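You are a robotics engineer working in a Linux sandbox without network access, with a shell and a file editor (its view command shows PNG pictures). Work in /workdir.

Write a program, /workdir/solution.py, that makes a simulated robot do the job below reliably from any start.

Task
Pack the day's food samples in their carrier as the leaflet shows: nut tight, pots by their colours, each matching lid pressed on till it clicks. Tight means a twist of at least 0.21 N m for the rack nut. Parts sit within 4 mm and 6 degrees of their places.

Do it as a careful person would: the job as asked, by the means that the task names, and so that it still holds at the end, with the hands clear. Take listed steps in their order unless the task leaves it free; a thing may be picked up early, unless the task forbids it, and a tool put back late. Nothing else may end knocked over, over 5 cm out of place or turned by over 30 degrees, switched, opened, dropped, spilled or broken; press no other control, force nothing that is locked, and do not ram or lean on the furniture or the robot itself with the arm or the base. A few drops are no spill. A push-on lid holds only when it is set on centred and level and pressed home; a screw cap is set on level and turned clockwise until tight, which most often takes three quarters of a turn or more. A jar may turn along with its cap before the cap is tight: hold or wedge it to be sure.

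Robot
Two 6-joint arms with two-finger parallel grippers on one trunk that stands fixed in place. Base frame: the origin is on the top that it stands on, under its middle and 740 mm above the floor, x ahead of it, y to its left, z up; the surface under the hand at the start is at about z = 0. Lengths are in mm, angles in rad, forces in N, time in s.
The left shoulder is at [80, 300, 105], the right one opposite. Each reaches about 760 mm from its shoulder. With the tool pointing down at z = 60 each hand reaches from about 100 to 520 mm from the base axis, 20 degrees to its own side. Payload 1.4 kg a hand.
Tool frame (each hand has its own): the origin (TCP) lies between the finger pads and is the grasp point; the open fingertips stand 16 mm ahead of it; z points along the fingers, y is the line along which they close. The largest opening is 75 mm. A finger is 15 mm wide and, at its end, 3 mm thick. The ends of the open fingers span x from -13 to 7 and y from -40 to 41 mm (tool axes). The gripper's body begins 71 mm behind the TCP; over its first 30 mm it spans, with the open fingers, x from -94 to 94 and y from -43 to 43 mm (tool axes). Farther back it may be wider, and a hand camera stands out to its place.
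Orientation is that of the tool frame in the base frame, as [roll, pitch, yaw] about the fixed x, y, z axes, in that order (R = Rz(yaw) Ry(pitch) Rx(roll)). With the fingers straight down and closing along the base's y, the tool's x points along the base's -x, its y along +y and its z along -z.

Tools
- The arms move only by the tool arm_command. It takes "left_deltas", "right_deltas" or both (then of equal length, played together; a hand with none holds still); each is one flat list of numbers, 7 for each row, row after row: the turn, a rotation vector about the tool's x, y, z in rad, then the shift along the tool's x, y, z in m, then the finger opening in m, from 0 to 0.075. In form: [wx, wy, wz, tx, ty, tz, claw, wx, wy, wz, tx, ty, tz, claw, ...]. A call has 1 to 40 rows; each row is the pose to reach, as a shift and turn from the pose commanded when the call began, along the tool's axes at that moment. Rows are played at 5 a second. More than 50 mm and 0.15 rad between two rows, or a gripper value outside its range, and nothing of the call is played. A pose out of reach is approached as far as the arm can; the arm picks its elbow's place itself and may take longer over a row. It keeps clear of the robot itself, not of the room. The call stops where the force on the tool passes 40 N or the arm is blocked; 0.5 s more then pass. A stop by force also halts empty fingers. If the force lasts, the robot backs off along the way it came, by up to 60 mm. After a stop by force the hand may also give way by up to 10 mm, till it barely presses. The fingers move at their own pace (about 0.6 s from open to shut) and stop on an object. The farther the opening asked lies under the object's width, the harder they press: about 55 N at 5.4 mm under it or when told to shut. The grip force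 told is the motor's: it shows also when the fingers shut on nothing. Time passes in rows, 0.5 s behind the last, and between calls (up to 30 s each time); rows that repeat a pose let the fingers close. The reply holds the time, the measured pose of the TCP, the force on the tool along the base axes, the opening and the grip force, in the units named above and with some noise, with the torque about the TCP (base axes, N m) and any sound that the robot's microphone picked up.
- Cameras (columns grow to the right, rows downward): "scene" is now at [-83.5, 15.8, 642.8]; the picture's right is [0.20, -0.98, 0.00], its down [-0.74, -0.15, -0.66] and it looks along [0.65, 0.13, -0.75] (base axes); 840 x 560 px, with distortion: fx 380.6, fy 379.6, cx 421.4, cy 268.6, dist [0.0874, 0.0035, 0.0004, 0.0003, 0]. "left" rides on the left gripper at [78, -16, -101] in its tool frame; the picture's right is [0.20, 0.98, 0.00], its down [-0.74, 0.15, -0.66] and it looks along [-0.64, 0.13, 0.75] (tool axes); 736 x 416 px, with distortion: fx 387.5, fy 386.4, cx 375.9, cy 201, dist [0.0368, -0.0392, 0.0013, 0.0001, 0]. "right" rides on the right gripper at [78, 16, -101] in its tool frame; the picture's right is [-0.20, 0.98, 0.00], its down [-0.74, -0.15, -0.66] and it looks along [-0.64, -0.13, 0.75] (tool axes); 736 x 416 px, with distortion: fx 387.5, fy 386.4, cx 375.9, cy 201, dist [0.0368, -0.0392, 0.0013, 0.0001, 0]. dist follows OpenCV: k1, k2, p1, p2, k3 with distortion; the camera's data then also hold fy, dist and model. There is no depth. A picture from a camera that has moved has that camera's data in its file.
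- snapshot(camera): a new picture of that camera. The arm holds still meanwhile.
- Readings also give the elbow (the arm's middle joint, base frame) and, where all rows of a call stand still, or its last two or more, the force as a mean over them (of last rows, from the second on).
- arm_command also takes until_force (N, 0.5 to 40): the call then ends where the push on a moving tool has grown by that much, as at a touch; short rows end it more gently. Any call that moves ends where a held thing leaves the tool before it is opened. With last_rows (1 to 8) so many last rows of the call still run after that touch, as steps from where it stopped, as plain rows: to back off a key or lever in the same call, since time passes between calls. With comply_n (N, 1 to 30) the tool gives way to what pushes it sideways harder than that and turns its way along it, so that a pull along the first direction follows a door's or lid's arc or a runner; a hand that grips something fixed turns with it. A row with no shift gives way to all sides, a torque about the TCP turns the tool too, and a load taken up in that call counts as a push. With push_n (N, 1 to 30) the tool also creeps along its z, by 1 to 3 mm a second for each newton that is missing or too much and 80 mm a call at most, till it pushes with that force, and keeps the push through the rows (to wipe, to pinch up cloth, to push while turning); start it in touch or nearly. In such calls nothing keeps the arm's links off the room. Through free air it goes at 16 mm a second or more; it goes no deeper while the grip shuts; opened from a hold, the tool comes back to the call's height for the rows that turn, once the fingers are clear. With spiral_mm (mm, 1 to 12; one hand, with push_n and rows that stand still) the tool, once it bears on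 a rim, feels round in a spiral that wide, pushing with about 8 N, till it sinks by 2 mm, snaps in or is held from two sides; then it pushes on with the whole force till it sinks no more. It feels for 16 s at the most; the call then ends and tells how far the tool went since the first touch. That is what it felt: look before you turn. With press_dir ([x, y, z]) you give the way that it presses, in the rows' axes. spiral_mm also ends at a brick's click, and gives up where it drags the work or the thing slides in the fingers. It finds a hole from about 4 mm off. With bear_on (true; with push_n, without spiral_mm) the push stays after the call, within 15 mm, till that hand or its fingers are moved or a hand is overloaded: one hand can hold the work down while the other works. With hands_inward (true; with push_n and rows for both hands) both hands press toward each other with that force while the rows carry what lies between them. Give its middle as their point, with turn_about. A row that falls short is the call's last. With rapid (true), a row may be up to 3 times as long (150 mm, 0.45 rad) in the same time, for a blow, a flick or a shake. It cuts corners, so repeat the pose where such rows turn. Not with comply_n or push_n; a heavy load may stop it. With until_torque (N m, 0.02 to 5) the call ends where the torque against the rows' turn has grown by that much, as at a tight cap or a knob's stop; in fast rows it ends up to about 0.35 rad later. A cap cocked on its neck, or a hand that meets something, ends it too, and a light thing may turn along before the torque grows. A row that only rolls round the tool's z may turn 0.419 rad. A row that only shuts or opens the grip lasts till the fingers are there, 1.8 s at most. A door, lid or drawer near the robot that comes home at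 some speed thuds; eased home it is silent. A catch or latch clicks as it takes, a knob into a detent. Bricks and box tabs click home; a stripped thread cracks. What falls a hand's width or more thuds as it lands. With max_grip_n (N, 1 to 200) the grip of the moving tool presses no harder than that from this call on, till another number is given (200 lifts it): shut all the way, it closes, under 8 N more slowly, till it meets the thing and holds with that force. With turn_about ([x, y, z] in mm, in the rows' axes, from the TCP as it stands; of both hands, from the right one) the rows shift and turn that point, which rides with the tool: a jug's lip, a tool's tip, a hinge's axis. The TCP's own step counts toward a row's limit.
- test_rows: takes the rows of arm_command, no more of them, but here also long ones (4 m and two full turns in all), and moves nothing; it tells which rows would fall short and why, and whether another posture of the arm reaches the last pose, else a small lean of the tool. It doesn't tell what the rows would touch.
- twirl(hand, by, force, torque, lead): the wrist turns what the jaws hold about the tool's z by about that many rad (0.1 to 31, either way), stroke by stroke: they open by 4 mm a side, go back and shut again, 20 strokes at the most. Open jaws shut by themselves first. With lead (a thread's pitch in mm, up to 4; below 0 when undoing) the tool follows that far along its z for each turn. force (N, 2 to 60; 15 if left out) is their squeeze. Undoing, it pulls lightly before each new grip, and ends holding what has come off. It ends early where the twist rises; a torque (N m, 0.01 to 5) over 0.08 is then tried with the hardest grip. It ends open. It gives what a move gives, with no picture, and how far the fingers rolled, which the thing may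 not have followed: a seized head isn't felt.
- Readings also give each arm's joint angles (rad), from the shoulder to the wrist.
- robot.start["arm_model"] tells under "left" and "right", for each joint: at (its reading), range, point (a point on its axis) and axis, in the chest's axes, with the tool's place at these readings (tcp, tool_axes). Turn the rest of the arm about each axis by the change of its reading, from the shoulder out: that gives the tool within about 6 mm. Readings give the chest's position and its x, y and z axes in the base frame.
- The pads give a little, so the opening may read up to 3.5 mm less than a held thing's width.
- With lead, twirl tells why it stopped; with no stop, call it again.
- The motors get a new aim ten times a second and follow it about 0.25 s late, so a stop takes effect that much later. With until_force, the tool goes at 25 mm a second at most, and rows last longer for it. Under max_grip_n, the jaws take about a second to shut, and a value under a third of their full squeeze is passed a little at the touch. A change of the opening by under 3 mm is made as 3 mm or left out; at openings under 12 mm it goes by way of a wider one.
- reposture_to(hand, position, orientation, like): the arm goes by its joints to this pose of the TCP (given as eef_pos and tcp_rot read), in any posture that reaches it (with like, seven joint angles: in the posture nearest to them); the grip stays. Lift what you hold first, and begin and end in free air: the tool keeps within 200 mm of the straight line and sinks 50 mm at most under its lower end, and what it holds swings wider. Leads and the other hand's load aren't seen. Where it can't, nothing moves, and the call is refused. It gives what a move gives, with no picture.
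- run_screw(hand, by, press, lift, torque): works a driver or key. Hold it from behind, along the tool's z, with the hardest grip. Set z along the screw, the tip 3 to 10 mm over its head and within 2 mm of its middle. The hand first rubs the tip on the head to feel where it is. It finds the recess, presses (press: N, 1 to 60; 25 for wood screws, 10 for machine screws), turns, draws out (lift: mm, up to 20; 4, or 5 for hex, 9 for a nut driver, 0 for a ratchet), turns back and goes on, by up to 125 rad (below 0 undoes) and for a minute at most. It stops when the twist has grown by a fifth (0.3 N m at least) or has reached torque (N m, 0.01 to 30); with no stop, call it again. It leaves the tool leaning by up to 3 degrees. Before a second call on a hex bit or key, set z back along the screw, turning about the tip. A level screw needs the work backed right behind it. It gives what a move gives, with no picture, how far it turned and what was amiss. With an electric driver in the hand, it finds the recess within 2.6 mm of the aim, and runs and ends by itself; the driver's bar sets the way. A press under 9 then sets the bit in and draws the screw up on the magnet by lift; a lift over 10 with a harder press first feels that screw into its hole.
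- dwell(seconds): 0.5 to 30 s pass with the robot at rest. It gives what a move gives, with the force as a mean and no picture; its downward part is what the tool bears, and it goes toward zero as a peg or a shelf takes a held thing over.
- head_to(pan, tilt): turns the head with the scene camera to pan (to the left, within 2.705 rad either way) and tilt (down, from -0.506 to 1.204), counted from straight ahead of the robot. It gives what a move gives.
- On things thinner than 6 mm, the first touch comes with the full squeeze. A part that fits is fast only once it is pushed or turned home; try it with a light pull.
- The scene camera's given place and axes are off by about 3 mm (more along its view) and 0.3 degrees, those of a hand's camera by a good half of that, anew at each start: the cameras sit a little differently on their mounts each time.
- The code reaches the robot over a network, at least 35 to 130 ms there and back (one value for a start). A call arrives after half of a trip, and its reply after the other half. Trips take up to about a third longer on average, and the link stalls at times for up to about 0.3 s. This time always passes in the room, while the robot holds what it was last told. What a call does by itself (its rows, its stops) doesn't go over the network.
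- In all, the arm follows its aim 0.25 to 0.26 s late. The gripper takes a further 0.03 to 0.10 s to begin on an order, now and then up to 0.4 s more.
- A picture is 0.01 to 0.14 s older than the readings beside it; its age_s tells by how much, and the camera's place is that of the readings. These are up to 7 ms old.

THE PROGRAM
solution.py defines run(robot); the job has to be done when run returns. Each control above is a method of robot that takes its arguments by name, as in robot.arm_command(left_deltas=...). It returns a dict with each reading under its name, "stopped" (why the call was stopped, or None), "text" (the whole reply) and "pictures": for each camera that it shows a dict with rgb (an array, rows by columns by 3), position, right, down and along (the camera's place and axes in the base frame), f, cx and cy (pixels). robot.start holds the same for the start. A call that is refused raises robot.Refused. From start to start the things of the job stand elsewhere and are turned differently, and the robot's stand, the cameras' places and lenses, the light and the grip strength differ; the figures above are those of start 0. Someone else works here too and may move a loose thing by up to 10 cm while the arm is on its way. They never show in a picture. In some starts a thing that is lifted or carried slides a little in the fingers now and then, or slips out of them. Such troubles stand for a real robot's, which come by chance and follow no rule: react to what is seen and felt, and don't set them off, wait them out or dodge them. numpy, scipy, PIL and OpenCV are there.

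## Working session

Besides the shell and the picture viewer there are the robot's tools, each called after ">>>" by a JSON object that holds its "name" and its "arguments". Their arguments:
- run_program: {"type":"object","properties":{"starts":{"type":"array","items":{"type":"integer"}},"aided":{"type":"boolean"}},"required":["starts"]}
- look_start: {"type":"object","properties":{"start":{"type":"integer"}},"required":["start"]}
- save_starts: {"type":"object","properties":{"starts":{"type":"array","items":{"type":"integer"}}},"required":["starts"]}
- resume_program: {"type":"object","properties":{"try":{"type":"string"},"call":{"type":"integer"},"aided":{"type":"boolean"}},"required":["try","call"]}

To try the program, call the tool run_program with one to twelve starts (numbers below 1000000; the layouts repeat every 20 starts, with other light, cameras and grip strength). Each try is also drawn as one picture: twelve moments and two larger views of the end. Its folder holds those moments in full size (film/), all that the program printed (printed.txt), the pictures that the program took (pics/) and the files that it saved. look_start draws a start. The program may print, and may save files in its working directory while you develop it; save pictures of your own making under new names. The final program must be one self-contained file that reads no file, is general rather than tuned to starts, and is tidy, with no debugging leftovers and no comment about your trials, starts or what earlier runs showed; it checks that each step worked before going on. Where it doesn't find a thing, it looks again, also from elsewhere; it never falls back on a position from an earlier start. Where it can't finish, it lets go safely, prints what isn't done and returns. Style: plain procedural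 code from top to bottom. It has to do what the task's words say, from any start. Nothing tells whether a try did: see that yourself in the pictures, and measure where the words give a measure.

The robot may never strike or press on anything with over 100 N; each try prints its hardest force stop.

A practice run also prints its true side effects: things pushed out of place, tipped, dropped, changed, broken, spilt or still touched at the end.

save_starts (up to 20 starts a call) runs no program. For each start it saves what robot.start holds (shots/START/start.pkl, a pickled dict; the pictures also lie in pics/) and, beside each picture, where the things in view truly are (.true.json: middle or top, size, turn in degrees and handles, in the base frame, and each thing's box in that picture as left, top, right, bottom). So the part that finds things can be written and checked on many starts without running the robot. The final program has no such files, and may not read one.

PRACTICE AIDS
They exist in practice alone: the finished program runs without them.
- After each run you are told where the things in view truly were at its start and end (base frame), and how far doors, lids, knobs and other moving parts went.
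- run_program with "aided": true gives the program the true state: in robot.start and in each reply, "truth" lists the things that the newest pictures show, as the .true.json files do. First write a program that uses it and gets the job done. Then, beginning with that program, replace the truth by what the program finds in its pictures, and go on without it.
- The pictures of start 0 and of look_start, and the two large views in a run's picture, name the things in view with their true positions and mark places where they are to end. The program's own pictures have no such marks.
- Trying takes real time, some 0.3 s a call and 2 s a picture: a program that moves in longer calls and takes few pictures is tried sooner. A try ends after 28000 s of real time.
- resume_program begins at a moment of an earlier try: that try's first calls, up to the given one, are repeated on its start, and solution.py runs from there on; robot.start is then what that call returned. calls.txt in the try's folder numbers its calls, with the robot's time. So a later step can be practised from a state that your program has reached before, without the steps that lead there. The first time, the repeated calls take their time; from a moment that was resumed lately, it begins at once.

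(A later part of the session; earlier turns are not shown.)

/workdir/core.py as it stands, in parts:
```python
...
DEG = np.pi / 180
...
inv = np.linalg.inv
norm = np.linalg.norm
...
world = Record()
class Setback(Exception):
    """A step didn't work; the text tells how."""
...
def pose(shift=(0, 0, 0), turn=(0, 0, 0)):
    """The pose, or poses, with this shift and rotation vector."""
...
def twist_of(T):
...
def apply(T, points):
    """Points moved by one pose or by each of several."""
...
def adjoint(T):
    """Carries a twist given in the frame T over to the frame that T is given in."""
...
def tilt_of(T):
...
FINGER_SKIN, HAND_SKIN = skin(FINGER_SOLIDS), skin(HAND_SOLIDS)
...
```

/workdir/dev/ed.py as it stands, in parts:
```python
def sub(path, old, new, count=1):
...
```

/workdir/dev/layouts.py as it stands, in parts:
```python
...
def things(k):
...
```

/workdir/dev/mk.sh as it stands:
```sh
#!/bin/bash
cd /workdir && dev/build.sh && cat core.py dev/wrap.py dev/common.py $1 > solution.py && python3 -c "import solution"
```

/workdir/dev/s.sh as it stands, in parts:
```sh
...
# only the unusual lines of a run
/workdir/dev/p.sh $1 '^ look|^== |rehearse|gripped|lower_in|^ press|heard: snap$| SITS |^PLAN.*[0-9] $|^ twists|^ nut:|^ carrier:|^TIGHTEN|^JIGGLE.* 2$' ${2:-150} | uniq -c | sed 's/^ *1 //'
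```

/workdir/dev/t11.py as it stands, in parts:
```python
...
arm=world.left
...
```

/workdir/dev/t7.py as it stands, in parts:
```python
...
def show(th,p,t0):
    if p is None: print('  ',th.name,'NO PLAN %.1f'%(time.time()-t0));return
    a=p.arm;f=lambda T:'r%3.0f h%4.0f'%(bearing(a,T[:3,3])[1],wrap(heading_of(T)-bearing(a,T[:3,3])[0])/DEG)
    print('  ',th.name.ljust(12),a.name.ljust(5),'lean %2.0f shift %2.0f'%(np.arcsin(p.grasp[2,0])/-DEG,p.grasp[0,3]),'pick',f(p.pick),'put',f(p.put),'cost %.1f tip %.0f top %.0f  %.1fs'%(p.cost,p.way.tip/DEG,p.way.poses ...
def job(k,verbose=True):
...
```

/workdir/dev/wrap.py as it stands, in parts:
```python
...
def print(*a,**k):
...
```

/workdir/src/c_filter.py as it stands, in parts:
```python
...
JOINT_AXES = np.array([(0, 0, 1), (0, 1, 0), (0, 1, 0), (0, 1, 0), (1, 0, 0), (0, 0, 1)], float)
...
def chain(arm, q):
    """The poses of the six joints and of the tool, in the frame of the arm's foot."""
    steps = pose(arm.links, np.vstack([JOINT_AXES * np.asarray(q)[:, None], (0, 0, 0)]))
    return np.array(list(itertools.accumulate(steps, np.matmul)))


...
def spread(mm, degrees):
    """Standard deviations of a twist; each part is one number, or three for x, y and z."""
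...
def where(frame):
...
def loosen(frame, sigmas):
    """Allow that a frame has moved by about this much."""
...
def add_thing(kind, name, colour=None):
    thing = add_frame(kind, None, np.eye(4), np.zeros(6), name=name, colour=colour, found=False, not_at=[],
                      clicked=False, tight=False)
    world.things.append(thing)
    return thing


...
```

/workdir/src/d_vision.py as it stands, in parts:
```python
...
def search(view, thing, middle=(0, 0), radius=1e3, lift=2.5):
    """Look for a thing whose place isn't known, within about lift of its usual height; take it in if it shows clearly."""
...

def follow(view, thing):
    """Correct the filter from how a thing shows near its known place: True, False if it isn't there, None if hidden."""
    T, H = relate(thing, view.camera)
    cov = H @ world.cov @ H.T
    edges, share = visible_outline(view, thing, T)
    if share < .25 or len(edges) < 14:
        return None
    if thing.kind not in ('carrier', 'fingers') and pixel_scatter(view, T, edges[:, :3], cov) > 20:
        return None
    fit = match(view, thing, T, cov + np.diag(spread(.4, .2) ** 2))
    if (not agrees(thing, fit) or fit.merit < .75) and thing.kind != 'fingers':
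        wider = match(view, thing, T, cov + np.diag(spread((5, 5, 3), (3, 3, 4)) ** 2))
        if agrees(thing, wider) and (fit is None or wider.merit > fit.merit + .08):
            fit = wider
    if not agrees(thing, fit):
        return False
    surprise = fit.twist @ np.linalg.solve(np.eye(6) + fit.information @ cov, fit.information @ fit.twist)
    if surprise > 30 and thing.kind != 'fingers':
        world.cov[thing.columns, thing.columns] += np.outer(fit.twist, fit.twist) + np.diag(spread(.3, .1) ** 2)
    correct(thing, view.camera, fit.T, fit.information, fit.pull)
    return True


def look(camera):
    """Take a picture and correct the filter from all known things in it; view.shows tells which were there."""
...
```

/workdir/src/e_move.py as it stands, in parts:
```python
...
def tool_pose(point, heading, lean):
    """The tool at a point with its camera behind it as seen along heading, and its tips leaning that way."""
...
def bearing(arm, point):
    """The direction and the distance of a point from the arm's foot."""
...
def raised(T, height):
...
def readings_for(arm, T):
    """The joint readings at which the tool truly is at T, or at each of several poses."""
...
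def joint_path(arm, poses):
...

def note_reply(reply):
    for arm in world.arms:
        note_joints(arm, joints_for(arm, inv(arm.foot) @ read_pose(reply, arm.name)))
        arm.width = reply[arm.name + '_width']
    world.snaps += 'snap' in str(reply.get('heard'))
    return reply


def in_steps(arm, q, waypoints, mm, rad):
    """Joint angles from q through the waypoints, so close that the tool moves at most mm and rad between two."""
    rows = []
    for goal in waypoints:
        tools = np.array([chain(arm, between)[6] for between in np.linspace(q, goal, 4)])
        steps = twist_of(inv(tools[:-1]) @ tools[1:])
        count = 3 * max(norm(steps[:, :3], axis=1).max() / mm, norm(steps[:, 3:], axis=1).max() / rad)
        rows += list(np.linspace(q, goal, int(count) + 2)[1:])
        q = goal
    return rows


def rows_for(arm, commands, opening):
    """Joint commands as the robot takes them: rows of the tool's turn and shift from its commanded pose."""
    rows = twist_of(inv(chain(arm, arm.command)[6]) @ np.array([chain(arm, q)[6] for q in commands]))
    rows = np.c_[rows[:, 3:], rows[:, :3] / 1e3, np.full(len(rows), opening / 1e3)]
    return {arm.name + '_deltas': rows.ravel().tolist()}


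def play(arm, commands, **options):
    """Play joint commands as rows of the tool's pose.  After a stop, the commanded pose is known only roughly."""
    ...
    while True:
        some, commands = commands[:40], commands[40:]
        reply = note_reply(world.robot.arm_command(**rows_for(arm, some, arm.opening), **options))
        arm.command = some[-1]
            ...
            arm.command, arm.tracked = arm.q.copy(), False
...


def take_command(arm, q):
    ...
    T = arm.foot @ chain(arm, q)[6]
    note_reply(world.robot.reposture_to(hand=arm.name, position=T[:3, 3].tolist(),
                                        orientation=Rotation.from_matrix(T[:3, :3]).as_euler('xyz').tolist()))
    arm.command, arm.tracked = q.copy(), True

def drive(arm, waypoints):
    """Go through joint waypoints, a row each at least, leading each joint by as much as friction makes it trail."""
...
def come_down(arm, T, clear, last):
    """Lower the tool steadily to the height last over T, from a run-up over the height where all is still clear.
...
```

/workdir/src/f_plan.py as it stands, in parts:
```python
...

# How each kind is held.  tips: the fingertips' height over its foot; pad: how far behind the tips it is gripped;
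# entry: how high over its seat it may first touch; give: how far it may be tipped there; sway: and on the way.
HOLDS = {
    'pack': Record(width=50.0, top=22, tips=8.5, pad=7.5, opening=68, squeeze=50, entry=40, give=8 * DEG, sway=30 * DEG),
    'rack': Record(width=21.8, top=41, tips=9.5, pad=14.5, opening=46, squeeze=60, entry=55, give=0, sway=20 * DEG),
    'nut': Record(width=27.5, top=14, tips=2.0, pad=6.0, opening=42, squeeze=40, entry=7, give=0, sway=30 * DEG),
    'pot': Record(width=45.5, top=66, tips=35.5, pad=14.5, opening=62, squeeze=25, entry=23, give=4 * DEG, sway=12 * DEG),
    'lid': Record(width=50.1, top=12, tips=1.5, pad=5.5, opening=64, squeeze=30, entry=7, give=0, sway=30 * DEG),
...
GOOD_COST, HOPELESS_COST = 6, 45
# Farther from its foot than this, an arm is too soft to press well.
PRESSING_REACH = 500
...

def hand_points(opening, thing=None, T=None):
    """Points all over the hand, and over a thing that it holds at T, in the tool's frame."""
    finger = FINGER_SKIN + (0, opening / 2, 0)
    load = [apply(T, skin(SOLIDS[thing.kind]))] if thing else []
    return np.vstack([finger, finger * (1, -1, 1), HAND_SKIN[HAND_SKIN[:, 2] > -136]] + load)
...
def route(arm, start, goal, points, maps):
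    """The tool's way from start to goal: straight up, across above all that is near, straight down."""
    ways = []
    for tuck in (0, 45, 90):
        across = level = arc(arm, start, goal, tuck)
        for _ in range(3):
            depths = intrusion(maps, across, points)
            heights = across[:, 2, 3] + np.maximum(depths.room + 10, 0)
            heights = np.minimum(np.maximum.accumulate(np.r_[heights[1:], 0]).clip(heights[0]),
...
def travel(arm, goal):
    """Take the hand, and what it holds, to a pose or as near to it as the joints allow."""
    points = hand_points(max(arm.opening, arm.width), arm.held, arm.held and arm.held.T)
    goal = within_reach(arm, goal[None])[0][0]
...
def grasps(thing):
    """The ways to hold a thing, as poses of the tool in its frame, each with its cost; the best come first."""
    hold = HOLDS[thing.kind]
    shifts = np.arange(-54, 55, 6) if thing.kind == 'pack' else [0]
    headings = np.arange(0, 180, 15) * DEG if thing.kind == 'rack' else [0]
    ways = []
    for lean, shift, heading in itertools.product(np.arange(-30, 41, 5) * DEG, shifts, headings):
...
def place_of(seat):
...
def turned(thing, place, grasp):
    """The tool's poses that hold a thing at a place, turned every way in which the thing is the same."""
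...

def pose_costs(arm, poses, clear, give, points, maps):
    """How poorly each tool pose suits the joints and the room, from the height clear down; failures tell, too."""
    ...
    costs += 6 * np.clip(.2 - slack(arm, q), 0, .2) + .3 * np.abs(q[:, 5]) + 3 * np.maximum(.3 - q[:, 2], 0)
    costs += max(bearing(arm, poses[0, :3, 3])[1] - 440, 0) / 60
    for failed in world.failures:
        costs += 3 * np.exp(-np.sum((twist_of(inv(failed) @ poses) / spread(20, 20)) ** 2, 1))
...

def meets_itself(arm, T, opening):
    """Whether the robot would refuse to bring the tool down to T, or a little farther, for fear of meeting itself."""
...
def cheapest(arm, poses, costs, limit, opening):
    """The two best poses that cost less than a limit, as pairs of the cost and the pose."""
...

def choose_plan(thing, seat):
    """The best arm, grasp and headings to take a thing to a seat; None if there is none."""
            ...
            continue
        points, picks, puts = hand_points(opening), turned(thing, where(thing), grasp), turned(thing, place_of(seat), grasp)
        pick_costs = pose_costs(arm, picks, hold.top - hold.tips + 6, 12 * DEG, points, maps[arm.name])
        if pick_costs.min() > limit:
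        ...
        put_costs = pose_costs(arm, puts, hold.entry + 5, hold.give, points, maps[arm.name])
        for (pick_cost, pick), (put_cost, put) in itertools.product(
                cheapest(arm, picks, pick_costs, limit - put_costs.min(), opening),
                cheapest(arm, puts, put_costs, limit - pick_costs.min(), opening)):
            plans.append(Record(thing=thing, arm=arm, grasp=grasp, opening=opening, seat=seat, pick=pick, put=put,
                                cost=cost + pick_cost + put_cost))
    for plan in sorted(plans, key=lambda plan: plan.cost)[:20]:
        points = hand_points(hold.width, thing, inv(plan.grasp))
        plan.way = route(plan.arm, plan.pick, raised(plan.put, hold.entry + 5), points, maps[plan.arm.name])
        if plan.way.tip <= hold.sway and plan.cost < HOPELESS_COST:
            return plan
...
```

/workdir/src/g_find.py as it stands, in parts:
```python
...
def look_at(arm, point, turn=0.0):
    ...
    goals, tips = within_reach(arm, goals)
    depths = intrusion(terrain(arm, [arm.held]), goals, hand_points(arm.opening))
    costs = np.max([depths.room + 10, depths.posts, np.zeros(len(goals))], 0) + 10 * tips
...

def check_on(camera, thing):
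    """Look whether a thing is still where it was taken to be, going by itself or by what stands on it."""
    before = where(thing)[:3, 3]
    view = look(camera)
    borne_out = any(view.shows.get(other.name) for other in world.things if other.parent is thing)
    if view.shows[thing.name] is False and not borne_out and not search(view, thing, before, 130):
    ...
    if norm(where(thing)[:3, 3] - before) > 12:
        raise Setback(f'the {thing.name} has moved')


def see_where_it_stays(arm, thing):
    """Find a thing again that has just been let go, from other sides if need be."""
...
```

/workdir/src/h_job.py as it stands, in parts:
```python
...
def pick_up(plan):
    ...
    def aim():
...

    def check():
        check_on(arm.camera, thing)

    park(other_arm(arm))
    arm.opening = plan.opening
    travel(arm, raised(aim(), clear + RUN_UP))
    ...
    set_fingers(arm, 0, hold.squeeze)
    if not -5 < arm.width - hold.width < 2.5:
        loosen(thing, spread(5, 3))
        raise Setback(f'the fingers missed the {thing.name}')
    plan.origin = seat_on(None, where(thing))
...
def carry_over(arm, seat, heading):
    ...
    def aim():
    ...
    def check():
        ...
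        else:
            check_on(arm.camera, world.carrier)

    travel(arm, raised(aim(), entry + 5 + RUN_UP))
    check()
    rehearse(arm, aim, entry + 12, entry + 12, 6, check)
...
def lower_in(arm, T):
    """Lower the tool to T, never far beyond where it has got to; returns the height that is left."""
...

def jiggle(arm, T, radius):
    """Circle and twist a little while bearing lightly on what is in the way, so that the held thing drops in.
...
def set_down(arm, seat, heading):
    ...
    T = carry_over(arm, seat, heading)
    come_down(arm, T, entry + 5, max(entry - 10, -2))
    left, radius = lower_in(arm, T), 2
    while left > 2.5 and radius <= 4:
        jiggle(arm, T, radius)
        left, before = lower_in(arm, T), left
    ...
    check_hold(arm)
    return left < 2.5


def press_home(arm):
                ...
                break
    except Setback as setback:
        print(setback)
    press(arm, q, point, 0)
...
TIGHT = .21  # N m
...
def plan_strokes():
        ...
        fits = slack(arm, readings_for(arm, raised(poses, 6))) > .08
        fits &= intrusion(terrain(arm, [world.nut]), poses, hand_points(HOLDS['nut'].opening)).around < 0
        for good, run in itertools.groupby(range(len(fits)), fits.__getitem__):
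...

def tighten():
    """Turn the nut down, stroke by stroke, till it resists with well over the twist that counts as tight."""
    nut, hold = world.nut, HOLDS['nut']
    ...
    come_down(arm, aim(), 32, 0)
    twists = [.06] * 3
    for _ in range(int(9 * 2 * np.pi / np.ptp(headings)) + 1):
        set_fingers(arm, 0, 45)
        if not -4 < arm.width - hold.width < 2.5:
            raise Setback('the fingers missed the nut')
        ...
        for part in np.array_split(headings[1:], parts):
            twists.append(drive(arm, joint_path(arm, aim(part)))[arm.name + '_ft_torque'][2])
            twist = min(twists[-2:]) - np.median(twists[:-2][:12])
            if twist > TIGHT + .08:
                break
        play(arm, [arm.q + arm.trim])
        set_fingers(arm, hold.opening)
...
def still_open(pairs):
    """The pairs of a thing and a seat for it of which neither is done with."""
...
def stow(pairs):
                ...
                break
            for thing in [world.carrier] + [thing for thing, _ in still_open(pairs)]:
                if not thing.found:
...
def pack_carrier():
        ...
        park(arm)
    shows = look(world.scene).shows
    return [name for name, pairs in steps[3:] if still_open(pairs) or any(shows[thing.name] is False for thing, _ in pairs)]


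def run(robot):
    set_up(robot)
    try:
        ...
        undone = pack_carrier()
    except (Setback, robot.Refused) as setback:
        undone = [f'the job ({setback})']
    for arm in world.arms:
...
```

```bash
cd /workdir; cp -r src /tmp/src_ctx6; cat > /tmp/e1.py <<'E'
import sys; sys.path.insert(0,'/workdir/dev')
from ed import sub
# vectorised chain
sub('src/c_filter.py','''    """The poses of the six joints and of the tool, in the frame of the arm's foot."""
    steps = pose(arm.links, np.vstack([JOINT_AXES * np.asarray(q)[:, None], (0, 0, 0)]))
    return np.array(list(itertools.accumulate(steps, np.matmul)))''','''    """The poses of the six joints and of the tool, in the frame of the arm's foot, for one set of angles or many."""
    turns = np.insert(JOINT_AXES * np.asarray(q)[..., None], 6, 0, axis=-2)
    return np.array(list(itertools.accumulate(np.moveaxis(pose(arm.links, turns), -3, 0), np.matmul)))''')
sub('src/c_filter.py','''clicked=False, tight=False)''','''clicked=False, tight=False, twists=[])''')
sub('src/e_move.py','''tools = np.array([chain(arm, between)[6] for between in np.linspace(q, goal, 4)])''','''tools = chain(arm, np.linspace(q, goal, 4))[6]''')
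sub('src/e_move.py','''def rows_for(arm, commands, opening):
    """Joint commands as the robot takes them: rows of the tool's turn and shift from its commanded pose."""
    rows = twist_of(inv(chain(arm, arm.command)[6]) @ np.array([chain(arm, q)[6] for q in commands]))
    rows = np.c_[rows[:, 3:], rows[:, :3] / 1e3, np.full(len(rows), opening / 1e3)]
''','''def rows_for(arm, commands):
    """Joint commands as the robot takes them: rows of the tool's turn and shift from its commanded pose."""
    rows = twist_of(inv(chain(arm, arm.command)[6]) @ chain(arm, commands)[6])
    rows = np.c_[rows[:, 3:], rows[:, :3] / 1e3, np.full(len(rows), arm.opening / 1e3)]
''')
sub('src/e_move.py','''def note_reply(reply):
    for arm''','''def order(control, **arguments):
    """Call one of the robot's moving controls and take in its readings."""
    try:
        reply = control(**arguments)
    except world.robot.Refused as refusal:
        raise Setback(f'the robot refused: {refusal}') from None
    for arm''')
sub('src/e_move.py','''note_reply(world.robot.arm_command(**rows_for(arm, some, arm.opening), **options))''','''order(world.robot.arm_command, **rows_for(arm, some), **options)''')
sub('src/e_move.py','''    note_reply(world.robot.reposture_to(hand=arm.name, position=T[:3, 3].tolist(),
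                                        orientation=Rotation.from_matrix(T[:3, :3]).as_euler('xyz').tolist()))
''','''    order(world.robot.reposture_to, hand=arm.name, position=T[:3, 3].tolist(),
          orientation=Rotation.from_matrix(T[:3, :3]).as_euler('xyz').tolist())
''')
# leeway of held things
sub('src/d_vision.py','''def follow(view, thing):''','''def leeway(thing):
    """The covariance of how far a thing may have got unseen; in a hand it may also swing between the pads."""
    held = any(thing is arm.held for arm in world.arms)
    swing = adjoint(inv(thing.T))[:, 4] * 8 * DEG * held
    return np.diag(spread((5, 5, 3), (3, 3, 4)) ** 2) + np.outer(swing, swing)


def follow(view, thing):''')
sub('src/d_vision.py','''cov + np.diag(spread((5, 5, 3), (3, 3, 4)) ** 2))''','''cov + leeway(thing))''')
# planner
sub('src/f_plan.py','''# How each kind is held.  tips: the fingertips' height over its foot; pad: how far behind the tips it is gripped;
# entry: how high over its seat it may first touch; give: how far it may be tipped there; sway: and on the way.
''','''# How each kind is held.  tips: the fingertips' least height over its foot; pad: how far behind them it is gripped;
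# entry: how high over its seat it may first touch; give: how far it may be tipped there; sway: and on the way.
''')
sub('src/f_plan.py',"'nut': Record(width=27.5,","'nut': Record(width=26.9,")
sub('src/f_plan.py','''# Farther from its foot than this''','''# Points of the right hand that the robot keeps this far from that arm's shoulder.
BULGES, SHOULDER_GAP = np.array([(75, 20, -77), (82, 13, -106), (-2, 49, -45), (-2, -49, -45)]), 61
# Farther from its foot than this''')
sub('src/f_plan.py','''def hand_points(opening, thing=None, T=None):
    """Points all over the hand, and over a thing that it holds at T, in the tool's frame."""
    finger = FINGER_SKIN + (0, opening / 2, 0)
''','''def hand_points(openings, thing=None, T=None):
    """Points all over the hand at each of the openings, and over a thing that it holds at T, in the tool's frame."""
    finger = np.vstack([FINGER_SKIN + (0, opening / 2, 0) for opening in openings])
''')
sub('src/f_plan.py','hand_points(max(arm.opening, arm.width), arm.held','hand_points([max(arm.opening, arm.width)], arm.held')
sub('src/f_plan.py','''    """The ways to hold a thing, as poses of the tool in its frame, each with its cost; the best come first."""
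''','''    """The ways to hold a thing, as poses of the tool in its frame, each with its cost; the best come first.

    Low things may also be taken near their top, for where the tray's rim leaves no room beside them.
    """
''')
sub('src/f_plan.py','''    ways = []
    for lean, shift, heading in itertools.product(np.arange(-30, 41, 5) * DEG, shifts, headings):
        height = hold.tips + hold.pad * np.cos(lean) + 5.4 * abs(np.sin(lean))
        grasp = tool_pose((shift, 0, height), heading, lean) @ pose((0, 0, hold.pad - 16.5))
        ways.append((grasp, 3 * abs(lean) + abs(shift) / 60 + max(abs(shift) - 36, 0) / 8))
''','''    lifts = (0, 6) if hold.tips < 6 else [0]
    ways = []
    for lean, shift, heading, lift in itertools.product(np.arange(-30, 41, 5) * DEG, shifts, headings, lifts):
        tips, pad = hold.tips + lift + 5.4 * abs(np.sin(lean)), hold.pad - lift / 2
        grasp = tool_pose((shift, 0, tips + pad * np.cos(lean)), heading, lean) @ pose((0, 0, pad - 16.5))
        cost = 3 * abs(lean) + abs(shift) / 60 + max(abs(shift) - 36, 0) / 8
        ways.append((grasp, cost + lift / 4 + max(6.5 - hold.top + tips, 0) ** 2 / 2))
''')
sub('src/f_plan.py','''def pose_costs(arm''','''def shoulder_room(arm, poses):
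    """How much nearer to the arm's own shoulder the robot would let the hand come, on its way down to each pose."""
    ways = np.array([raised(poses, height) for height in range(0, 101, 20)])
    links = chain(arm, np.nan_to_num(readings_for(arm, ways)))
    gaps = apply(links[6], BULGES * (1, -arm.side, 1)) - links[1][..., None, :3, 3]
    return np.hypot(norm(gaps[..., :2], axis=-1), np.maximum(gaps[..., 2], 0)).min((0, 2)) - SHOULDER_GAP


def pose_costs(arm''')
sub('src/f_plan.py','''    costs += max(bearing(arm, poses[0, :3, 3])[1] - 440, 0) / 60
''','''    costs += max(bearing(arm, poses[0, :3, 3])[1] - 440, 0) / 60 + np.maximum(14 - shoulder_room(arm, poses), 0) ** 2 / 25
''')
s=open('src/f_plan.py').read()
a=s.index('def meets_itself');b=s.index('def choose_plan')
open('src/f_plan.py','w').write(s[:a]+s[b:])
sub('src/f_plan.py','''        points, picks, puts = hand_points(opening), turned(thing, where(thing), grasp), turned(thing, place_of(seat), grasp)
''','''        points = hand_points(np.arange(opening, hold.width, -6))
        picks, puts = turned(thing, where(thing), grasp), turned(thing, place_of(seat), grasp)
''')
sub('src/f_plan.py','''        for (pick_cost, pick), (put_cost, put) in itertools.product(
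                cheapest(arm, picks, pick_costs, limit - put_costs.min(), opening),
                cheapest(arm, puts, put_costs, limit - pick_costs.min(), opening)):
            plans.append(Record(thing=thing, arm=arm, grasp=grasp, opening=opening, seat=seat, pick=pick, put=put,
                                cost=cost + pick_cost + put_cost))
''','''        for pick, put in itertools.product(np.argsort(pick_costs)[:2], np.argsort(put_costs)[:2]):
            if pick_costs[pick] + put_costs[put] < limit:
                plans.append(Record(thing=thing, arm=arm, grasp=grasp, opening=opening, seat=seat, pick=picks[pick],
                                    put=puts[put], cost=cost + pick_costs[pick] + put_costs[put]))
''')
sub('src/f_plan.py','hand_points(hold.width, thing','hand_points([hold.width], thing')
sub('src/f_plan.py','''        if plan.way.tip <= hold.sway and plan.cost < HOPELESS_COST:''','''        if plan.way.tip <= hold.sway:''')
sub('src/g_find.py','hand_points(arm.opening)','hand_points([arm.opening])')
sub('src/h_job.py',"hand_points(HOLDS['nut'].opening)","hand_points([HOLDS['nut'].opening])")
# noticing moves
sub('src/g_find.py','''def check_on(camera, thing):
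    """Look whether a thing is still where it was taken to be, going by itself or by what stands on it."""
    before = where(thing)[:3, 3]
    view = look(camera)
''','''def notice_moves(view):
    """Find the loose things again that a picture misses at their places; returns those that have moved."""
    missed = [(thing, where(thing)[:3, 3]) for thing in world.things[1:-1]
              if thing.parent is None and thing.found and view.shows[thing.name] is False]
    return [thing for thing, before in missed
            if search(view, thing, before, 130) and norm(where(thing)[:3, 3] - before) > 12]


def check_on(camera, thing):
    """Look whether a thing is still where it was taken to be, going by itself or by what stands on it."""
    before = where(thing)[:3, 3]
    view = look(camera)
''')
sub('src/g_find.py','''        raise Setback(f'the {thing.name} has moved')
''','''        raise Setback(f'the {thing.name} has moved')
    return view
''')
sub('src/h_job.py','''    def check():
        check_on(arm.camera, thing)

    park''','''    def check():
        for other in notice_moves(check_on(arm.camera, thing)):
            raise Setback(f'the {other.name} has moved')

    park''')
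sub('src/h_job.py','''    if not -5 < arm.width - hold.width < 2.5:
        loosen(thing, spread(5, 3))
        raise Setback(f'the fingers missed the {thing.name}')''','''    if not -5 < arm.width - hold.width < .8:
        loosen(thing, spread(5, 3))
        raise Setback(f'the fingers did not close on the {thing.name} alone')''')
sub('src/h_job.py','''            check_on(arm.camera, world.carrier)
''','''            check_on(arm.camera, world.carrier)
            if tilt_of(arm.plan.grasp @ thing.T) > 9 * DEG:
                raise Setback(f'the {thing.name} has swung in the fingers')
''')
sub('src/h_job.py','''def jiggle(arm, T, radius):''','''def slant_in(arm, T):
    """Slip a pack between the carrier's high walls: the near end first, and up to its wall to make room for the far end."""
    place = T @ arm.held.T
    far = np.sign(place[:3, 0] @ (place - arm.foot)[:3, 3])
    x, slant, z = np.array([(0, 0, 53), (4, 5, 53), (4, 5, 47), (4, 5, 41), (0, 5, 40), (-3, 5, 39), (-3, 5, 39),
                            (-3, 2.5, 35.5), (-3, 0, 32), (0, 0, 28)]).T
    poses = pose(np.c_[far * x, 0 * x, z], np.outer(-far * slant * DEG, (0, 1, 0)))
    drive(arm, joint_path(arm, place @ poses @ inv(arm.held.T)))


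def jiggle(arm, T, radius):''')
sub('src/h_job.py','''    come_down(arm, T, entry + 5, max(entry - 10, -2))
    left, radius = lower_in(arm, T), 2
    while left > 2.5 and radius <= 4:
''','''    if arm.held.kind == 'pack' and seat.parent is world.carrier:
        slant_in(arm, T)
    else:
        come_down(arm, T, entry + 5, max(entry - 10, -2))
    left, radius, near = lower_in(arm, T), 2, np.clip(entry / 5, 2.5, 5)
    while left > near and radius <= 4:
''')
sub('src/h_job.py','''    return left < 2.5
''','''    return left <= near
''')
# nut
sub('src/h_job.py','''    twists = [.06] * 3
''','')
sub('src/h_job.py','''            twists.append(drive(arm, joint_path(arm, aim(part)))[arm.name + '_ft_torque'][2])
            twist = min(twists[-2:]) - np.median(twists[:-2][:12])
            if twist > TIGHT + .08:
                break
''','''            nut.twists.append(drive(arm, joint_path(arm, aim(part)))[arm.name + '_ft_torque'][2])
            if resists(nut.twists):
                break
''')
sub('src/h_job.py','''        if twist > TIGHT + .08:
            shift_up''','''        if resists(nut.twists):
            shift_up''')
sub('src/h_job.py','''def tighten():
    """Turn the nut down, stroke by stroke, till it resists with well over the twist that counts as tight."""''','''def resists(twists):
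    """Whether the latest twists lie well over TIGHT beyond the wrist's friction; they dip where the fingers slip."""
    friction = np.median(twists[:-4][:12]) if len(twists) > 8 else .1
    return len(twists) > 1 and np.mean(sorted(twists[-4:])[-2:]) - friction > TIGHT + .12


def tighten():
    """Turn the nut down, stroke by stroke, till it resists."""''')
sub('src/h_job.py','''        if not -4 < arm.width - hold.width < 2.5:''','''        if abs(arm.width - hold.width) > 3:''')
sub('src/h_job.py','''            for thing in [world.carrier] + [thing''','''            notice_moves(look(world.scene))
            for thing in [world.carrier] + [thing''')
sub('src/h_job.py','''    shows = look(world.scene).shows
    return [name for name, pairs in steps[3:] if still_open(pairs) or any(shows[thing.name] is False for thing, _ in pairs)]
''','''    shows = look(world.scene).shows
    for lid, _ in lids:
        if shows[lid.name] is False:
            see_where_it_stays(min(world.arms, key=lambda arm: bearing(arm, where(lid)[:3, 3])[1]), lid)
    return ['the lids'] if still_open(lids) else []
''')
sub('src/h_job.py','''    except (Setback, robot.Refused) as setback:
        undone = [''','''    except Setback as setback:
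        undone = [''')
sub('src/h_job.py','''        except (Setback, robot.Refused) as setback:
            undone.append''','''        except Setback as setback:
            undone.append''')
E
python3 /tmp/e1.py && dev/build.sh && cat dev/t1.py | head -30 && time python3 dev/t7.py 13 19 4 2>&1 | cut -c1-150
```

```text
import sys; sys.path.insert(0,'.')
from core import *
import core,pickle,json,time
np.set_printoptions(precision=2,suppress=True,linewidth=200)
FOOD={'lentil':'red','omelette':'blue','salad':'green','custard':'yellow'}
def truth_list(things):
    out=[];k=0
    for t in things:
        n=t['name'];th=None
        if n=='sample carrier': th=world.carrier
        elif n=='cold pack': th=world.packs[k];k+=1
        elif n=='pot rack': th=world.rack
        elif n=='rack nut': th=world.nut
        elif n.endswith('sample pot'): th=world.pots[FOOD[n.split()[0]]]
        elif n.endswith('pot lid'): th=world.lids[n.split()[0]]
        if th: out.append((th,pose((*t['centre'][:2],t['foot_top_z'][0]),(0,0,t['yaw']*DEG))))
    return out
def overlay(view,s=2,arms=False):
    im=cv2.resize(view.lens['rgb'],None,fx=s,fy=s,interpolation=cv2.INTER_CUBIC)
    def dot(q,c,r=18): cv2.circle(im,tuple(int(round(v)) for v in np.clip((q+.5)*s-.5,-9999,9999)*16),r,c,-1,cv2.LINE_AA,4)
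    for th in world.things:
        if not th.found: continue
        T=relate(th,view.camera)[0];E,_=visible_outline(view,th,T)
        if len(E):
            u,n=project_edges(view,T,E);m,ex=nearest_edges(view,u,n,E[:,9],2)
            for q,ok in zip(u,ex&(abs(m)<.9)): dot(q,(0,255,0) if ok else (255,0,255))
    if arms:
        C=where(view.camera);g=np.mgrid[4:im.shape[1]//s:6,4:im.shape[0]//s:6].reshape(2,-1).T.astype(float);L=view.lens
        xy=cv2.undistortPoints(g[:,None],np.array([[L['f'],0,L['cx']],[0,L['fy'],L['cy']],[0,0,1]]),L['dist'])[:,0]
        for q in g[hidden(apply(C,np.c_[xy,np.ones(len(g))]*1500),C[:3,3],view.arms,2.5)]: dot(q,(255,0,0),14)
13
   cold pack 2  left  lean  5 shift 29 pick r198 h -56 put r422 h -28 cost 2.8 tip 6 top 145  5.5s
   cold pack 1  left  lean  5 shift 35 pick r148 h -39 put r397 h -17 cost 5.9 tip 2 top 160  7.9s
   rack         left  lean 10 shift -0 pick r286 h -29 put r378 h  21 cost 2.1 tip 0 top 145  2.7s
   nut          right lean  5 shift -1 pick r137 h  62 put r346 h  -1 cost 1.1 tip 0 top 138  0.9s
   strokes left r378  0:234 5:234 10:234 15:222 20:210
   strokes right r347  0:234 5:234 10:234 15:222 20:222
   blue pot     right lean  0 shift -0 pick r104 h -32 put r357 h  79 cost 0.8 tip 0 top 135  0.7s
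   green pot    right lean  0 shift -0 pick r232 h  -7 put r346 h -66 cost 0.3 tip 0 top 129  0.6s
   red pot      right lean  5 shift -0 pick r235 h  -3 put r285 h  -1 cost 0.3 tip 0 top 130  0.5s
   yellow lid   right lean 10 shift -2 pick r164 h -25 put r406 h  13 cost 2.0 tip 0 top 137  1.0s
   blue lid     right lean 35 shift -6 pick r322 h  44 put r351 h   4 cost 4.7 tip 0 top 137  1.2s
   green lid    right lean  0 shift -0 pick r304 h  99 put r346 h -96 cost 2.6 tip 0 top 126  1.0s
   red lid      right lean  0 shift -0 pick r179 h   7 put r286 h  -1 cost 1.3 tip 0 top 126  1.0s
19
   cold pack 2  left  lean  0 shift 24 pick r195 h -58 put r425 h  77 cost 2.8 tip 6 top 146  4.9s
   cold pack 1  left  lean -10 shift 20 pick r120 h -51 put r346 h  75 cost 7.6 tip 28 top 177  9.1s
   rack         left  lean 10 shift -0 pick r286 h  16 put r380 h -11 cost 2.0 tip 0 top 145  3.0s
   nut          right lean  5 shift -1 pick r137 h  62 put r334 h  -4 cost 1.2 tip 0 top 138  1.1s
   strokes left r381  0:234 5:234 10:234 15:222 20:198
   strokes right r335  0:234 5:234 10:234 15:222 20:222
   green pot    right lean  5 shift -0 pick r232 h  -7 put r396 h  -5 cost 0.5 tip 6 top 172  0.8s
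   red pot      right lean  5 shift -0 pick r235 h  -3 put r356 h -10 cost 0.3 tip 0 top 120  0.6s
   yellow pot   right lean  0 shift -0 pick r112 h -33 put r325 h  45 cost 0.3 tip 0 top 135  0.7s
   blue pot     right lean  0 shift -0 pick r104 h -32 put r275 h  -3 cost 0.7 tip 0 top 120  0.7s
   green lid    right lean 15 shift -3 pick r303 h -66 put r394 h -21 cost 2.8 tip 0 top 137  1.4s
   red lid      right lean  5 shift -1 pick r178 h  -8 put r355 h   5 cost 1.6 tip 0 top 126  1.4s
   yellow lid   right lean  0 shift -0 pick r166 h -10 put r325 h   0 cost 1.6 tip 0 top 137  1.2s
   blue lid     right lean  0 shift -0 pick r310 h 105 put r275 h  27 cost 1.9 tip 0 top 126  1.3s
4
   cold pack 2  left  lean  5 shift 29 pick r274 h -75 put r436 h -51 cost 3.5 tip 8 top 147  4.8s
   cold pack 1  left  lean  0 shift 24 pick r204 h -71 put r373 h -44 cost 1.2 tip 2 top 140  3.8s
   rack         left  lean 10 shift -0 pick r376 h -23 put r386 h   9 cost 2.0 tip 0 top 145  2.5s
   nut          right lean -5 shift  1 pick r228 h  -7 put r413 h-118 cost 5.2 tip 0 top 144  2.3s
   strokes left r386  0:234 5:234 10:234 15:210 20:198
   strokes right r413  0:48 5:234 10:210 15:186 20:186
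   yellow pot   right lean 20 shift -1 pick r196 h  -9 put r473 h   3 cost 1.7 tip 2 top 171  1.1s
   blue pot     right lean 15 shift -1 pick r203 h  -2 put r435 h  24 cost 0.9 tip 0 top 136  1.1s
   green pot    right lean  0 shift -0 pick r331 h   5 put r399 h-110 cost 0.8 tip 0 top 120  0.8s
   red pot      right lean  5 shift -0 pick r326 h   4 put r353 h   0 cost 0.3 tip 0 top 130  0.6s
   yellow lid   right lean 35 shift -6 pick r254 h  -3 put r468 h  18 cost 3.7 tip 0 top 137  1.3s
   blue lid     right lean 15 shift -3 pick r408 h  45 put r433 h   9 cost 2.4 tip 0 top 137  1.3s
   green lid    right lean 15 shift -3 pick r402 h  -1 put r397 h  10 cost 2.1 tip 0 top 127  1.0s
   red lid      right lean  5 shift -1 pick r277 h  -6 put r353 h  60 cost 1.9 tip 0 top 126  1.5s
real	1m12.375s
user	1m11.863s
sys	0m0.544s
```

```bash
cd /workdir; cat >> dev/common.py <<'E'
_slant_in=slant_in
def slant_in(arm,T):
    _slant_in(arm,T);r=world.robot.log[-1][3];print('  lower_in slanted: off',(inv(T@arm.held.T)@where(arm.held))[:3,3].round(1),'F',r[arm.name+'_force'])
_notice=notice_moves
def notice_moves(view):
    m=_notice(view)
    if m: print('NOTICED',[t.name for t in m])
    return m
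E
sed -i "s/'lean %2.0f shift %2.0f'%(np.arcsin(p.grasp\[2,0\])\/-DEG,p.grasp\[0,3\])/'lean %2.0f shift %2.0f z%2.0f'%(np.arcsin(p.grasp[2,0])\/-DEG,p.grasp[0,3],p.grasp[2,3])/" dev/common.py dev/t7.py; dev/mk.sh dev/x0.py
```

```text
(no output)
```

>>> {"name": "run_program", "arguments": {"starts": [33,39,4,6], "aided": true}}

```text
start 33: the program ran to its end; ended at 949 s after 140 calls; force stops 0; side effects: none; picture: runs/026_start33/film.png
truly, at the start (base frame, mm): sample carrier middle [263.0, -19.0, 53.0], turned 98.0 degrees; cold pack middle [153.0, 220.0, 15.0], turned -90.0 degrees; cold pack middle [225.0, 220.0, 15.0], turned -90.0 degrees; pot rack middle [335.0, 220.0, 33.0], turned -90.0 degrees; lentil sample pot middle [290.0, -350.0, 37.0], turned -90.0 degrees; omelette sample pot middle [160.0, -270.0, 37.0], turned -90.0 degrees; salad sample pot middle [290.0, -270.0, 37.0], turned -90.0 degrees; rack nut middle [160.0, -205.0, 11.0], turned -90.0 degrees; red pot lid middle [225.0, -230.0, 10.0], turned -90.0 degrees; blue pot lid middle [370.0, -198.0, 10.0], turned 1.0 degrees; green pot lid middle [360.0, -350.0, 10.0], turned -90.0 degrees; yellow pot lid middle [225.0, -315.0, 10.0], turned -90.0 degrees; sample pot tray middle [265.0, -280.0, 5.0], turned -90.0 degrees; teal t-shirt middle [357.0, 459.0, 48.0], its own corners (two of the hem, then the upper outer ends) [[366.0, 365.0, 8.0], [339.0, 469.0, 6.0], [486.0, 378.0, 16.0], [298.0, 390.0, 5.0]], the middle of its top edge [390.0, 569.0, 9.0], 12% lying open; cold pack tray middle [265.0, 220.0, 6.0], turned -90.0 degrees; laundry basket middle [380.0, 467.0, 43.0], turned -90.0 degrees
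truly, at the end (base frame, mm): sample carrier middle [307.0, -46.0, 53.0], turned 97.0 degrees; cold pack middle [153.0, 220.0, 15.0], turned -90.0 degrees; cold pack middle [225.0, 220.0, 15.0], turned -90.0 degrees; pot rack middle [335.0, 220.0, 33.0], turned -90.0 degrees; lentil sample pot middle [290.0, -350.0, 37.0], turned -90.0 degrees; omelette sample pot middle [160.0, -270.0, 37.0], turned -90.0 degrees; salad sample pot middle [290.0, -270.0, 37.0], turned -90.0 degrees; custard sample pot middle [160.0, -350.0, 37.0], turned -90.0 degrees; rack nut middle [160.0, -205.0, 11.0], turned -90.0 degrees; red pot lid middle [225.0, -230.0, 10.0], turned -90.0 degrees; blue pot lid middle [370.0, -198.0, 10.0], turned 1.0 degrees; green pot lid middle [360.0, -350.0, 10.0], turned -90.0 degrees; yellow pot lid middle [225.0, -315.0, 10.0], turned -90.0 degrees; red napkin middle [223.0, -545.0, 25.0], its own corners [[170.0, -453.0, 6.0], [170.0, -598.0, 7.0], [250.0, -637.0, 49.0], [284.0, -457.0, 6.0]], 35% lying open; cane basket middle [195.0, -528.0, 20.0], turned -90.0 degrees; teal t-shirt middle [357.0, 459.0, 48.0], its own corners (two of the hem, then the upper outer ends) [[366.0, 365.0, 8.0], [339.0, 469.0, 6.0], [487.0, 378.0, 16.0], [298.0, 390.0, 5.0]], the middle of its top edge [390.0, 569.0, 9.0], 12% lying open

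start 39: the program ran to its end; ended at 742 s after 98 calls; force stops 0; side effects: none; picture: runs/026_start39/film.png
truly, at the start (base frame, mm): sample carrier middle [255.0, -27.0, 53.0], turned -160.0 degrees; cold pack middle [153.0, 244.0, 15.0], turned -90.0 degrees; cold pack middle [225.0, 220.0, 15.0], turned -90.0 degrees; pot rack middle [335.0, 220.0, 33.0], turned -90.0 degrees; lentil sample pot middle [290.0, -350.0, 37.0], turned -90.0 degrees; omelette sample pot middle [160.0, -270.0, 37.0], turned -90.0 degrees; salad sample pot middle [290.0, -270.0, 37.0], turned -90.0 degrees; rack nut middle [160.0, -205.0, 11.0], turned -90.0 degrees; red pot lid middle [225.0, -230.0, 10.0], turned -90.0 degrees; blue pot lid middle [360.0, -220.0, 10.0], turned -90.0 degrees; green pot lid middle [360.0, -350.0, 10.0], turned -90.0 degrees; yellow pot lid middle [225.0, -315.0, 10.0], turned -90.0 degrees; sample pot tray middle [265.0, -280.0, 5.0], turned -90.0 degrees; teal t-shirt middle [357.0, 459.0, 48.0], its own corners (two of the hem, then the upper outer ends) [[366.0, 365.0, 8.0], [339.0, 469.0, 6.0], [486.0, 378.0, 16.0], [298.0, 390.0, 5.0]], the middle of its top edge [390.0, 569.0, 9.0], 12% lying open; cold pack tray middle [265.0, 220.0, 6.0], turned -90.0 degrees; laundry basket middle [380.0, 467.0, 43.0], turned -90.0 degrees
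truly, at the end (base frame, mm): sample carrier middle [284.0, -34.0, 53.0], turned -160.0 degrees; cold pack middle [153.0, 244.0, 15.0], turned -90.0 degrees; cold pack middle [225.0, 220.0, 15.0], turned -90.0 degrees; pot rack middle [335.0, 220.0, 33.0], turned -90.0 degrees; lentil sample pot middle [290.0, -350.0, 37.0], turned -90.0 degrees; omelette sample pot middle [160.0, -270.0, 37.0], turned -90.0 degrees; salad sample pot middle [290.0, -270.0, 37.0], turned -90.0 degrees; custard sample pot middle [160.0, -350.0, 37.0], turned -90.0 degrees; rack nut middle [160.0, -205.0, 11.0], turned -90.0 degrees; red pot lid middle [225.0, -230.0, 10.0], turned -90.0 degrees; blue pot lid middle [360.0, -220.0, 10.0], turned -90.0 degrees; green pot lid middle [360.0, -350.0, 10.0], turned -90.0 degrees; yellow pot lid middle [225.0, -315.0, 10.0], turned -90.0 degrees; red napkin middle [223.0, -545.0, 25.0], its own corners [[170.0, -453.0, 6.0], [170.0, -598.0, 7.0], [250.0, -637.0, 49.0], [284.0, -457.0, 6.0]], 35% lying open; cane basket middle [195.0, -528.0, 20.0], turned -90.0 degrees; teal t-shirt middle [357.0, 459.0, 48.0], its own corners (two of the hem, then the upper outer ends) [[366.0, 365.0, 8.0], [339.0, 469.0, 6.0], [486.0, 378.0, 16.0], [298.0, 390.0, 5.0]], the middle of its top edge [390.0, 569.0, 9.0], 12% lying open

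start 4: the program ran to its end; ended at 1088 s after 407 calls; force stops 0; side effects: none; picture: runs/026_start4/film.png
truly, at the start (base frame, mm): sample carrier middle [324.0, 18.0, 53.0], turned 82.0 degrees; cold pack middle [253.0, 260.0, 15.0], turned -89.0 degrees; cold pack middle [325.0, 261.0, 15.0], turned -89.0 degrees; pot rack middle [435.0, 263.0, 33.0], turned -89.0 degrees; lentil sample pot middle [386.0, -304.0, 37.0], turned -87.0 degrees; omelette sample pot middle [252.0, -231.0, 37.0], turned -87.0 degrees; salad sample pot middle [382.0, -224.0, 37.0], turned -87.0 degrees; custard sample pot middle [256.0, -311.0, 37.0], turned -87.0 degrees; rack nut middle [230.0, -149.0, 11.0], turned -115.0 degrees; red pot lid middle [315.0, -188.0, 10.0], turned -87.0 degrees; blue pot lid middle [449.0, -171.0, 10.0], turned -87.0 degrees; green pot lid middle [462.0, -250.0, 10.0], turned -24.0 degrees; yellow pot lid middle [319.0, -273.0, 10.0], turned -87.0 degrees; cold pack tray middle [365.0, 262.0, 6.0], turned -89.0 degrees; sample pot tray middle [357.0, -236.0, 5.0], turned -87.0 degrees; teal t-shirt middle [457.0, 509.0, 48.0], its own corners (two of the hem, then the upper outer ends) [[466.0, 415.0, 8.0], [439.0, 519.0, 6.0], [586.0, 428.0, 16.0], [398.0, 440.0, 5.0]], the middle of its top edge [490.0, 619.0, 9.0], 12% lying open
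truly, at the end (base frame, mm): sample carrier middle [324.0, 18.0, 53.0], turned 82.0 degrees; cold pack middle [362.0, 13.0, 21.0], turned -98.0 degrees; cold pack middle [283.0, 22.0, 21.0], turned -98.0 degrees; pot rack middle [323.0, 18.0, 71.0], turned -98.0 degrees; lentil sample pot middle [278.0, -21.0, 65.0], turned -27.0 degrees; omelette sample pot middle [290.0, 69.0, 65.0], turned -28.0 degrees; salad sample pot middle [357.0, -33.0, 65.0], turned -114.0 degrees; custard sample pot middle [369.0, 57.0, 65.0], turned -19.0 degrees; rack nut middle [324.0, 18.0, 98.0], turned -121.0 degrees; red pot lid middle [278.0, -21.0, 97.0], turned -52.0 degrees; blue pot lid middle [290.0, 69.0, 97.0], turned 1.0 degrees; green pot lid middle [357.0, -33.0, 97.0], turned 19.0 degrees; yellow pot lid middle [369.0, 57.0, 97.0], turned -70.0 degrees; cane basket middle [295.0, -478.0, 20.0], turned -90.0 degrees; red napkin middle [323.0, -495.0, 25.0], its own corners [[270.0, -403.0, 6.0], [270.0, -548.0, 7.0], [350.0, -587.0, 49.0], [384.0, -407.0, 6.0]], 35% lying open; teal t-shirt middle [457.0, 509.0, 48.0], its own corners (two of the hem, then the upper outer ends) [[466.0, 415.0, 8.0], [439.0, 519.0, 6.0], [586.0, 428.0, 16.0], [398.0, 440.0, 5.0]], the middle of its top edge [490.0, 619.0, 9.0], 12% lying open

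start 6: the program ran to its end; ended at 1195 s after 454 calls; force stops 0; side effects: none; picture: runs/026_start6/film.png
truly, at the start (base frame, mm): sample carrier middle [298.0, 24.0, 53.0], turned 170.0 degrees; cold pack middle [203.0, 270.0, 15.0], turned -90.0 degrees; cold pack middle [275.0, 270.0, 15.0], turned -90.0 degrees; pot rack middle [385.0, 270.0, 33.0], turned -90.0 degrees; lentil sample pot middle [340.0, -290.0, 37.0], turned -87.0 degrees; omelette sample pot middle [206.0, -218.0, 37.0], turned -87.0 degrees; salad sample pot middle [336.0, -210.0, 37.0], turned -87.0 degrees; custard sample pot middle [211.0, -297.0, 37.0], turned -87.0 degrees; rack nut middle [203.0, -153.0, 11.0], turned -87.0 degrees; red pot lid middle [269.0, -174.0, 10.0], turned -87.0 degrees; blue pot lid middle [426.0, -187.0, 10.0], turned 83.0 degrees; green pot lid middle [410.0, -286.0, 10.0], turned -87.0 degrees; yellow pot lid middle [274.0, -259.0, 10.0], turned -87.0 degrees; cold pack tray middle [315.0, 270.0, 6.0], turned -90.0 degrees; sample pot tray middle [312.0, -222.0, 5.0], turned -87.0 degrees; teal t-shirt middle [407.0, 509.0, 48.0], its own corners (two of the hem, then the upper outer ends) [[416.0, 415.0, 8.0], [389.0, 519.0, 6.0], [536.0, 428.0, 16.0], [348.0, 440.0, 5.0]], the middle of its top edge [440.0, 619.0, 9.0], 12% lying open
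truly, at the end (base frame, mm): sample carrier middle [298.0, 24.0, 53.0], turned 170.0 degrees; cold pack middle [304.0, 63.0, 21.0], turned -10.0 degrees; cold pack middle [291.0, -16.0, 21.0], turned -10.0 degrees; pot rack middle [298.0, 23.0, 71.0], turned 170.0 degrees; lentil sample pot middle [337.0, -25.0, 65.0], turned -87.0 degrees; omelette sample pot middle [246.0, -9.0, 65.0], turned 46.0 degrees; salad sample pot middle [352.0, 55.0, 65.0], turned -59.0 degrees; custard sample pot middle [258.0, 69.0, 65.0], turned 18.0 degrees; rack nut middle [298.0, 24.0, 98.0], turned -126.0 degrees; red pot lid middle [337.0, -25.0, 97.0], turned -54.0 degrees; blue pot lid middle [246.0, -9.0, 97.0], turned 152.0 degrees; green pot lid middle [352.0, 55.0, 97.0], turned 38.0 degrees; yellow pot lid middle [258.0, 69.0, 97.0], turned -28.0 degrees; red napkin middle [273.0, -495.0, 25.0], its own corners [[220.0, -403.0, 6.0], [220.0, -548.0, 7.0], [300.0, -587.0, 49.0], [334.0, -407.0, 6.0]], 35% lying open; cane basket middle [245.0, -478.0, 20.0], turned -90.0 degrees; teal t-shirt middle [407.0, 509.0, 48.0], its own corners (two of the hem, then the upper outer ends) [[416.0, 415.0, 8.0], [389.0, 519.0, 6.0], [536.0, 428.0, 16.0], [348.0, 440.0, 5.0]], the middle of its top edge [440.0, 619.0, 9.0], 12% lying open
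```

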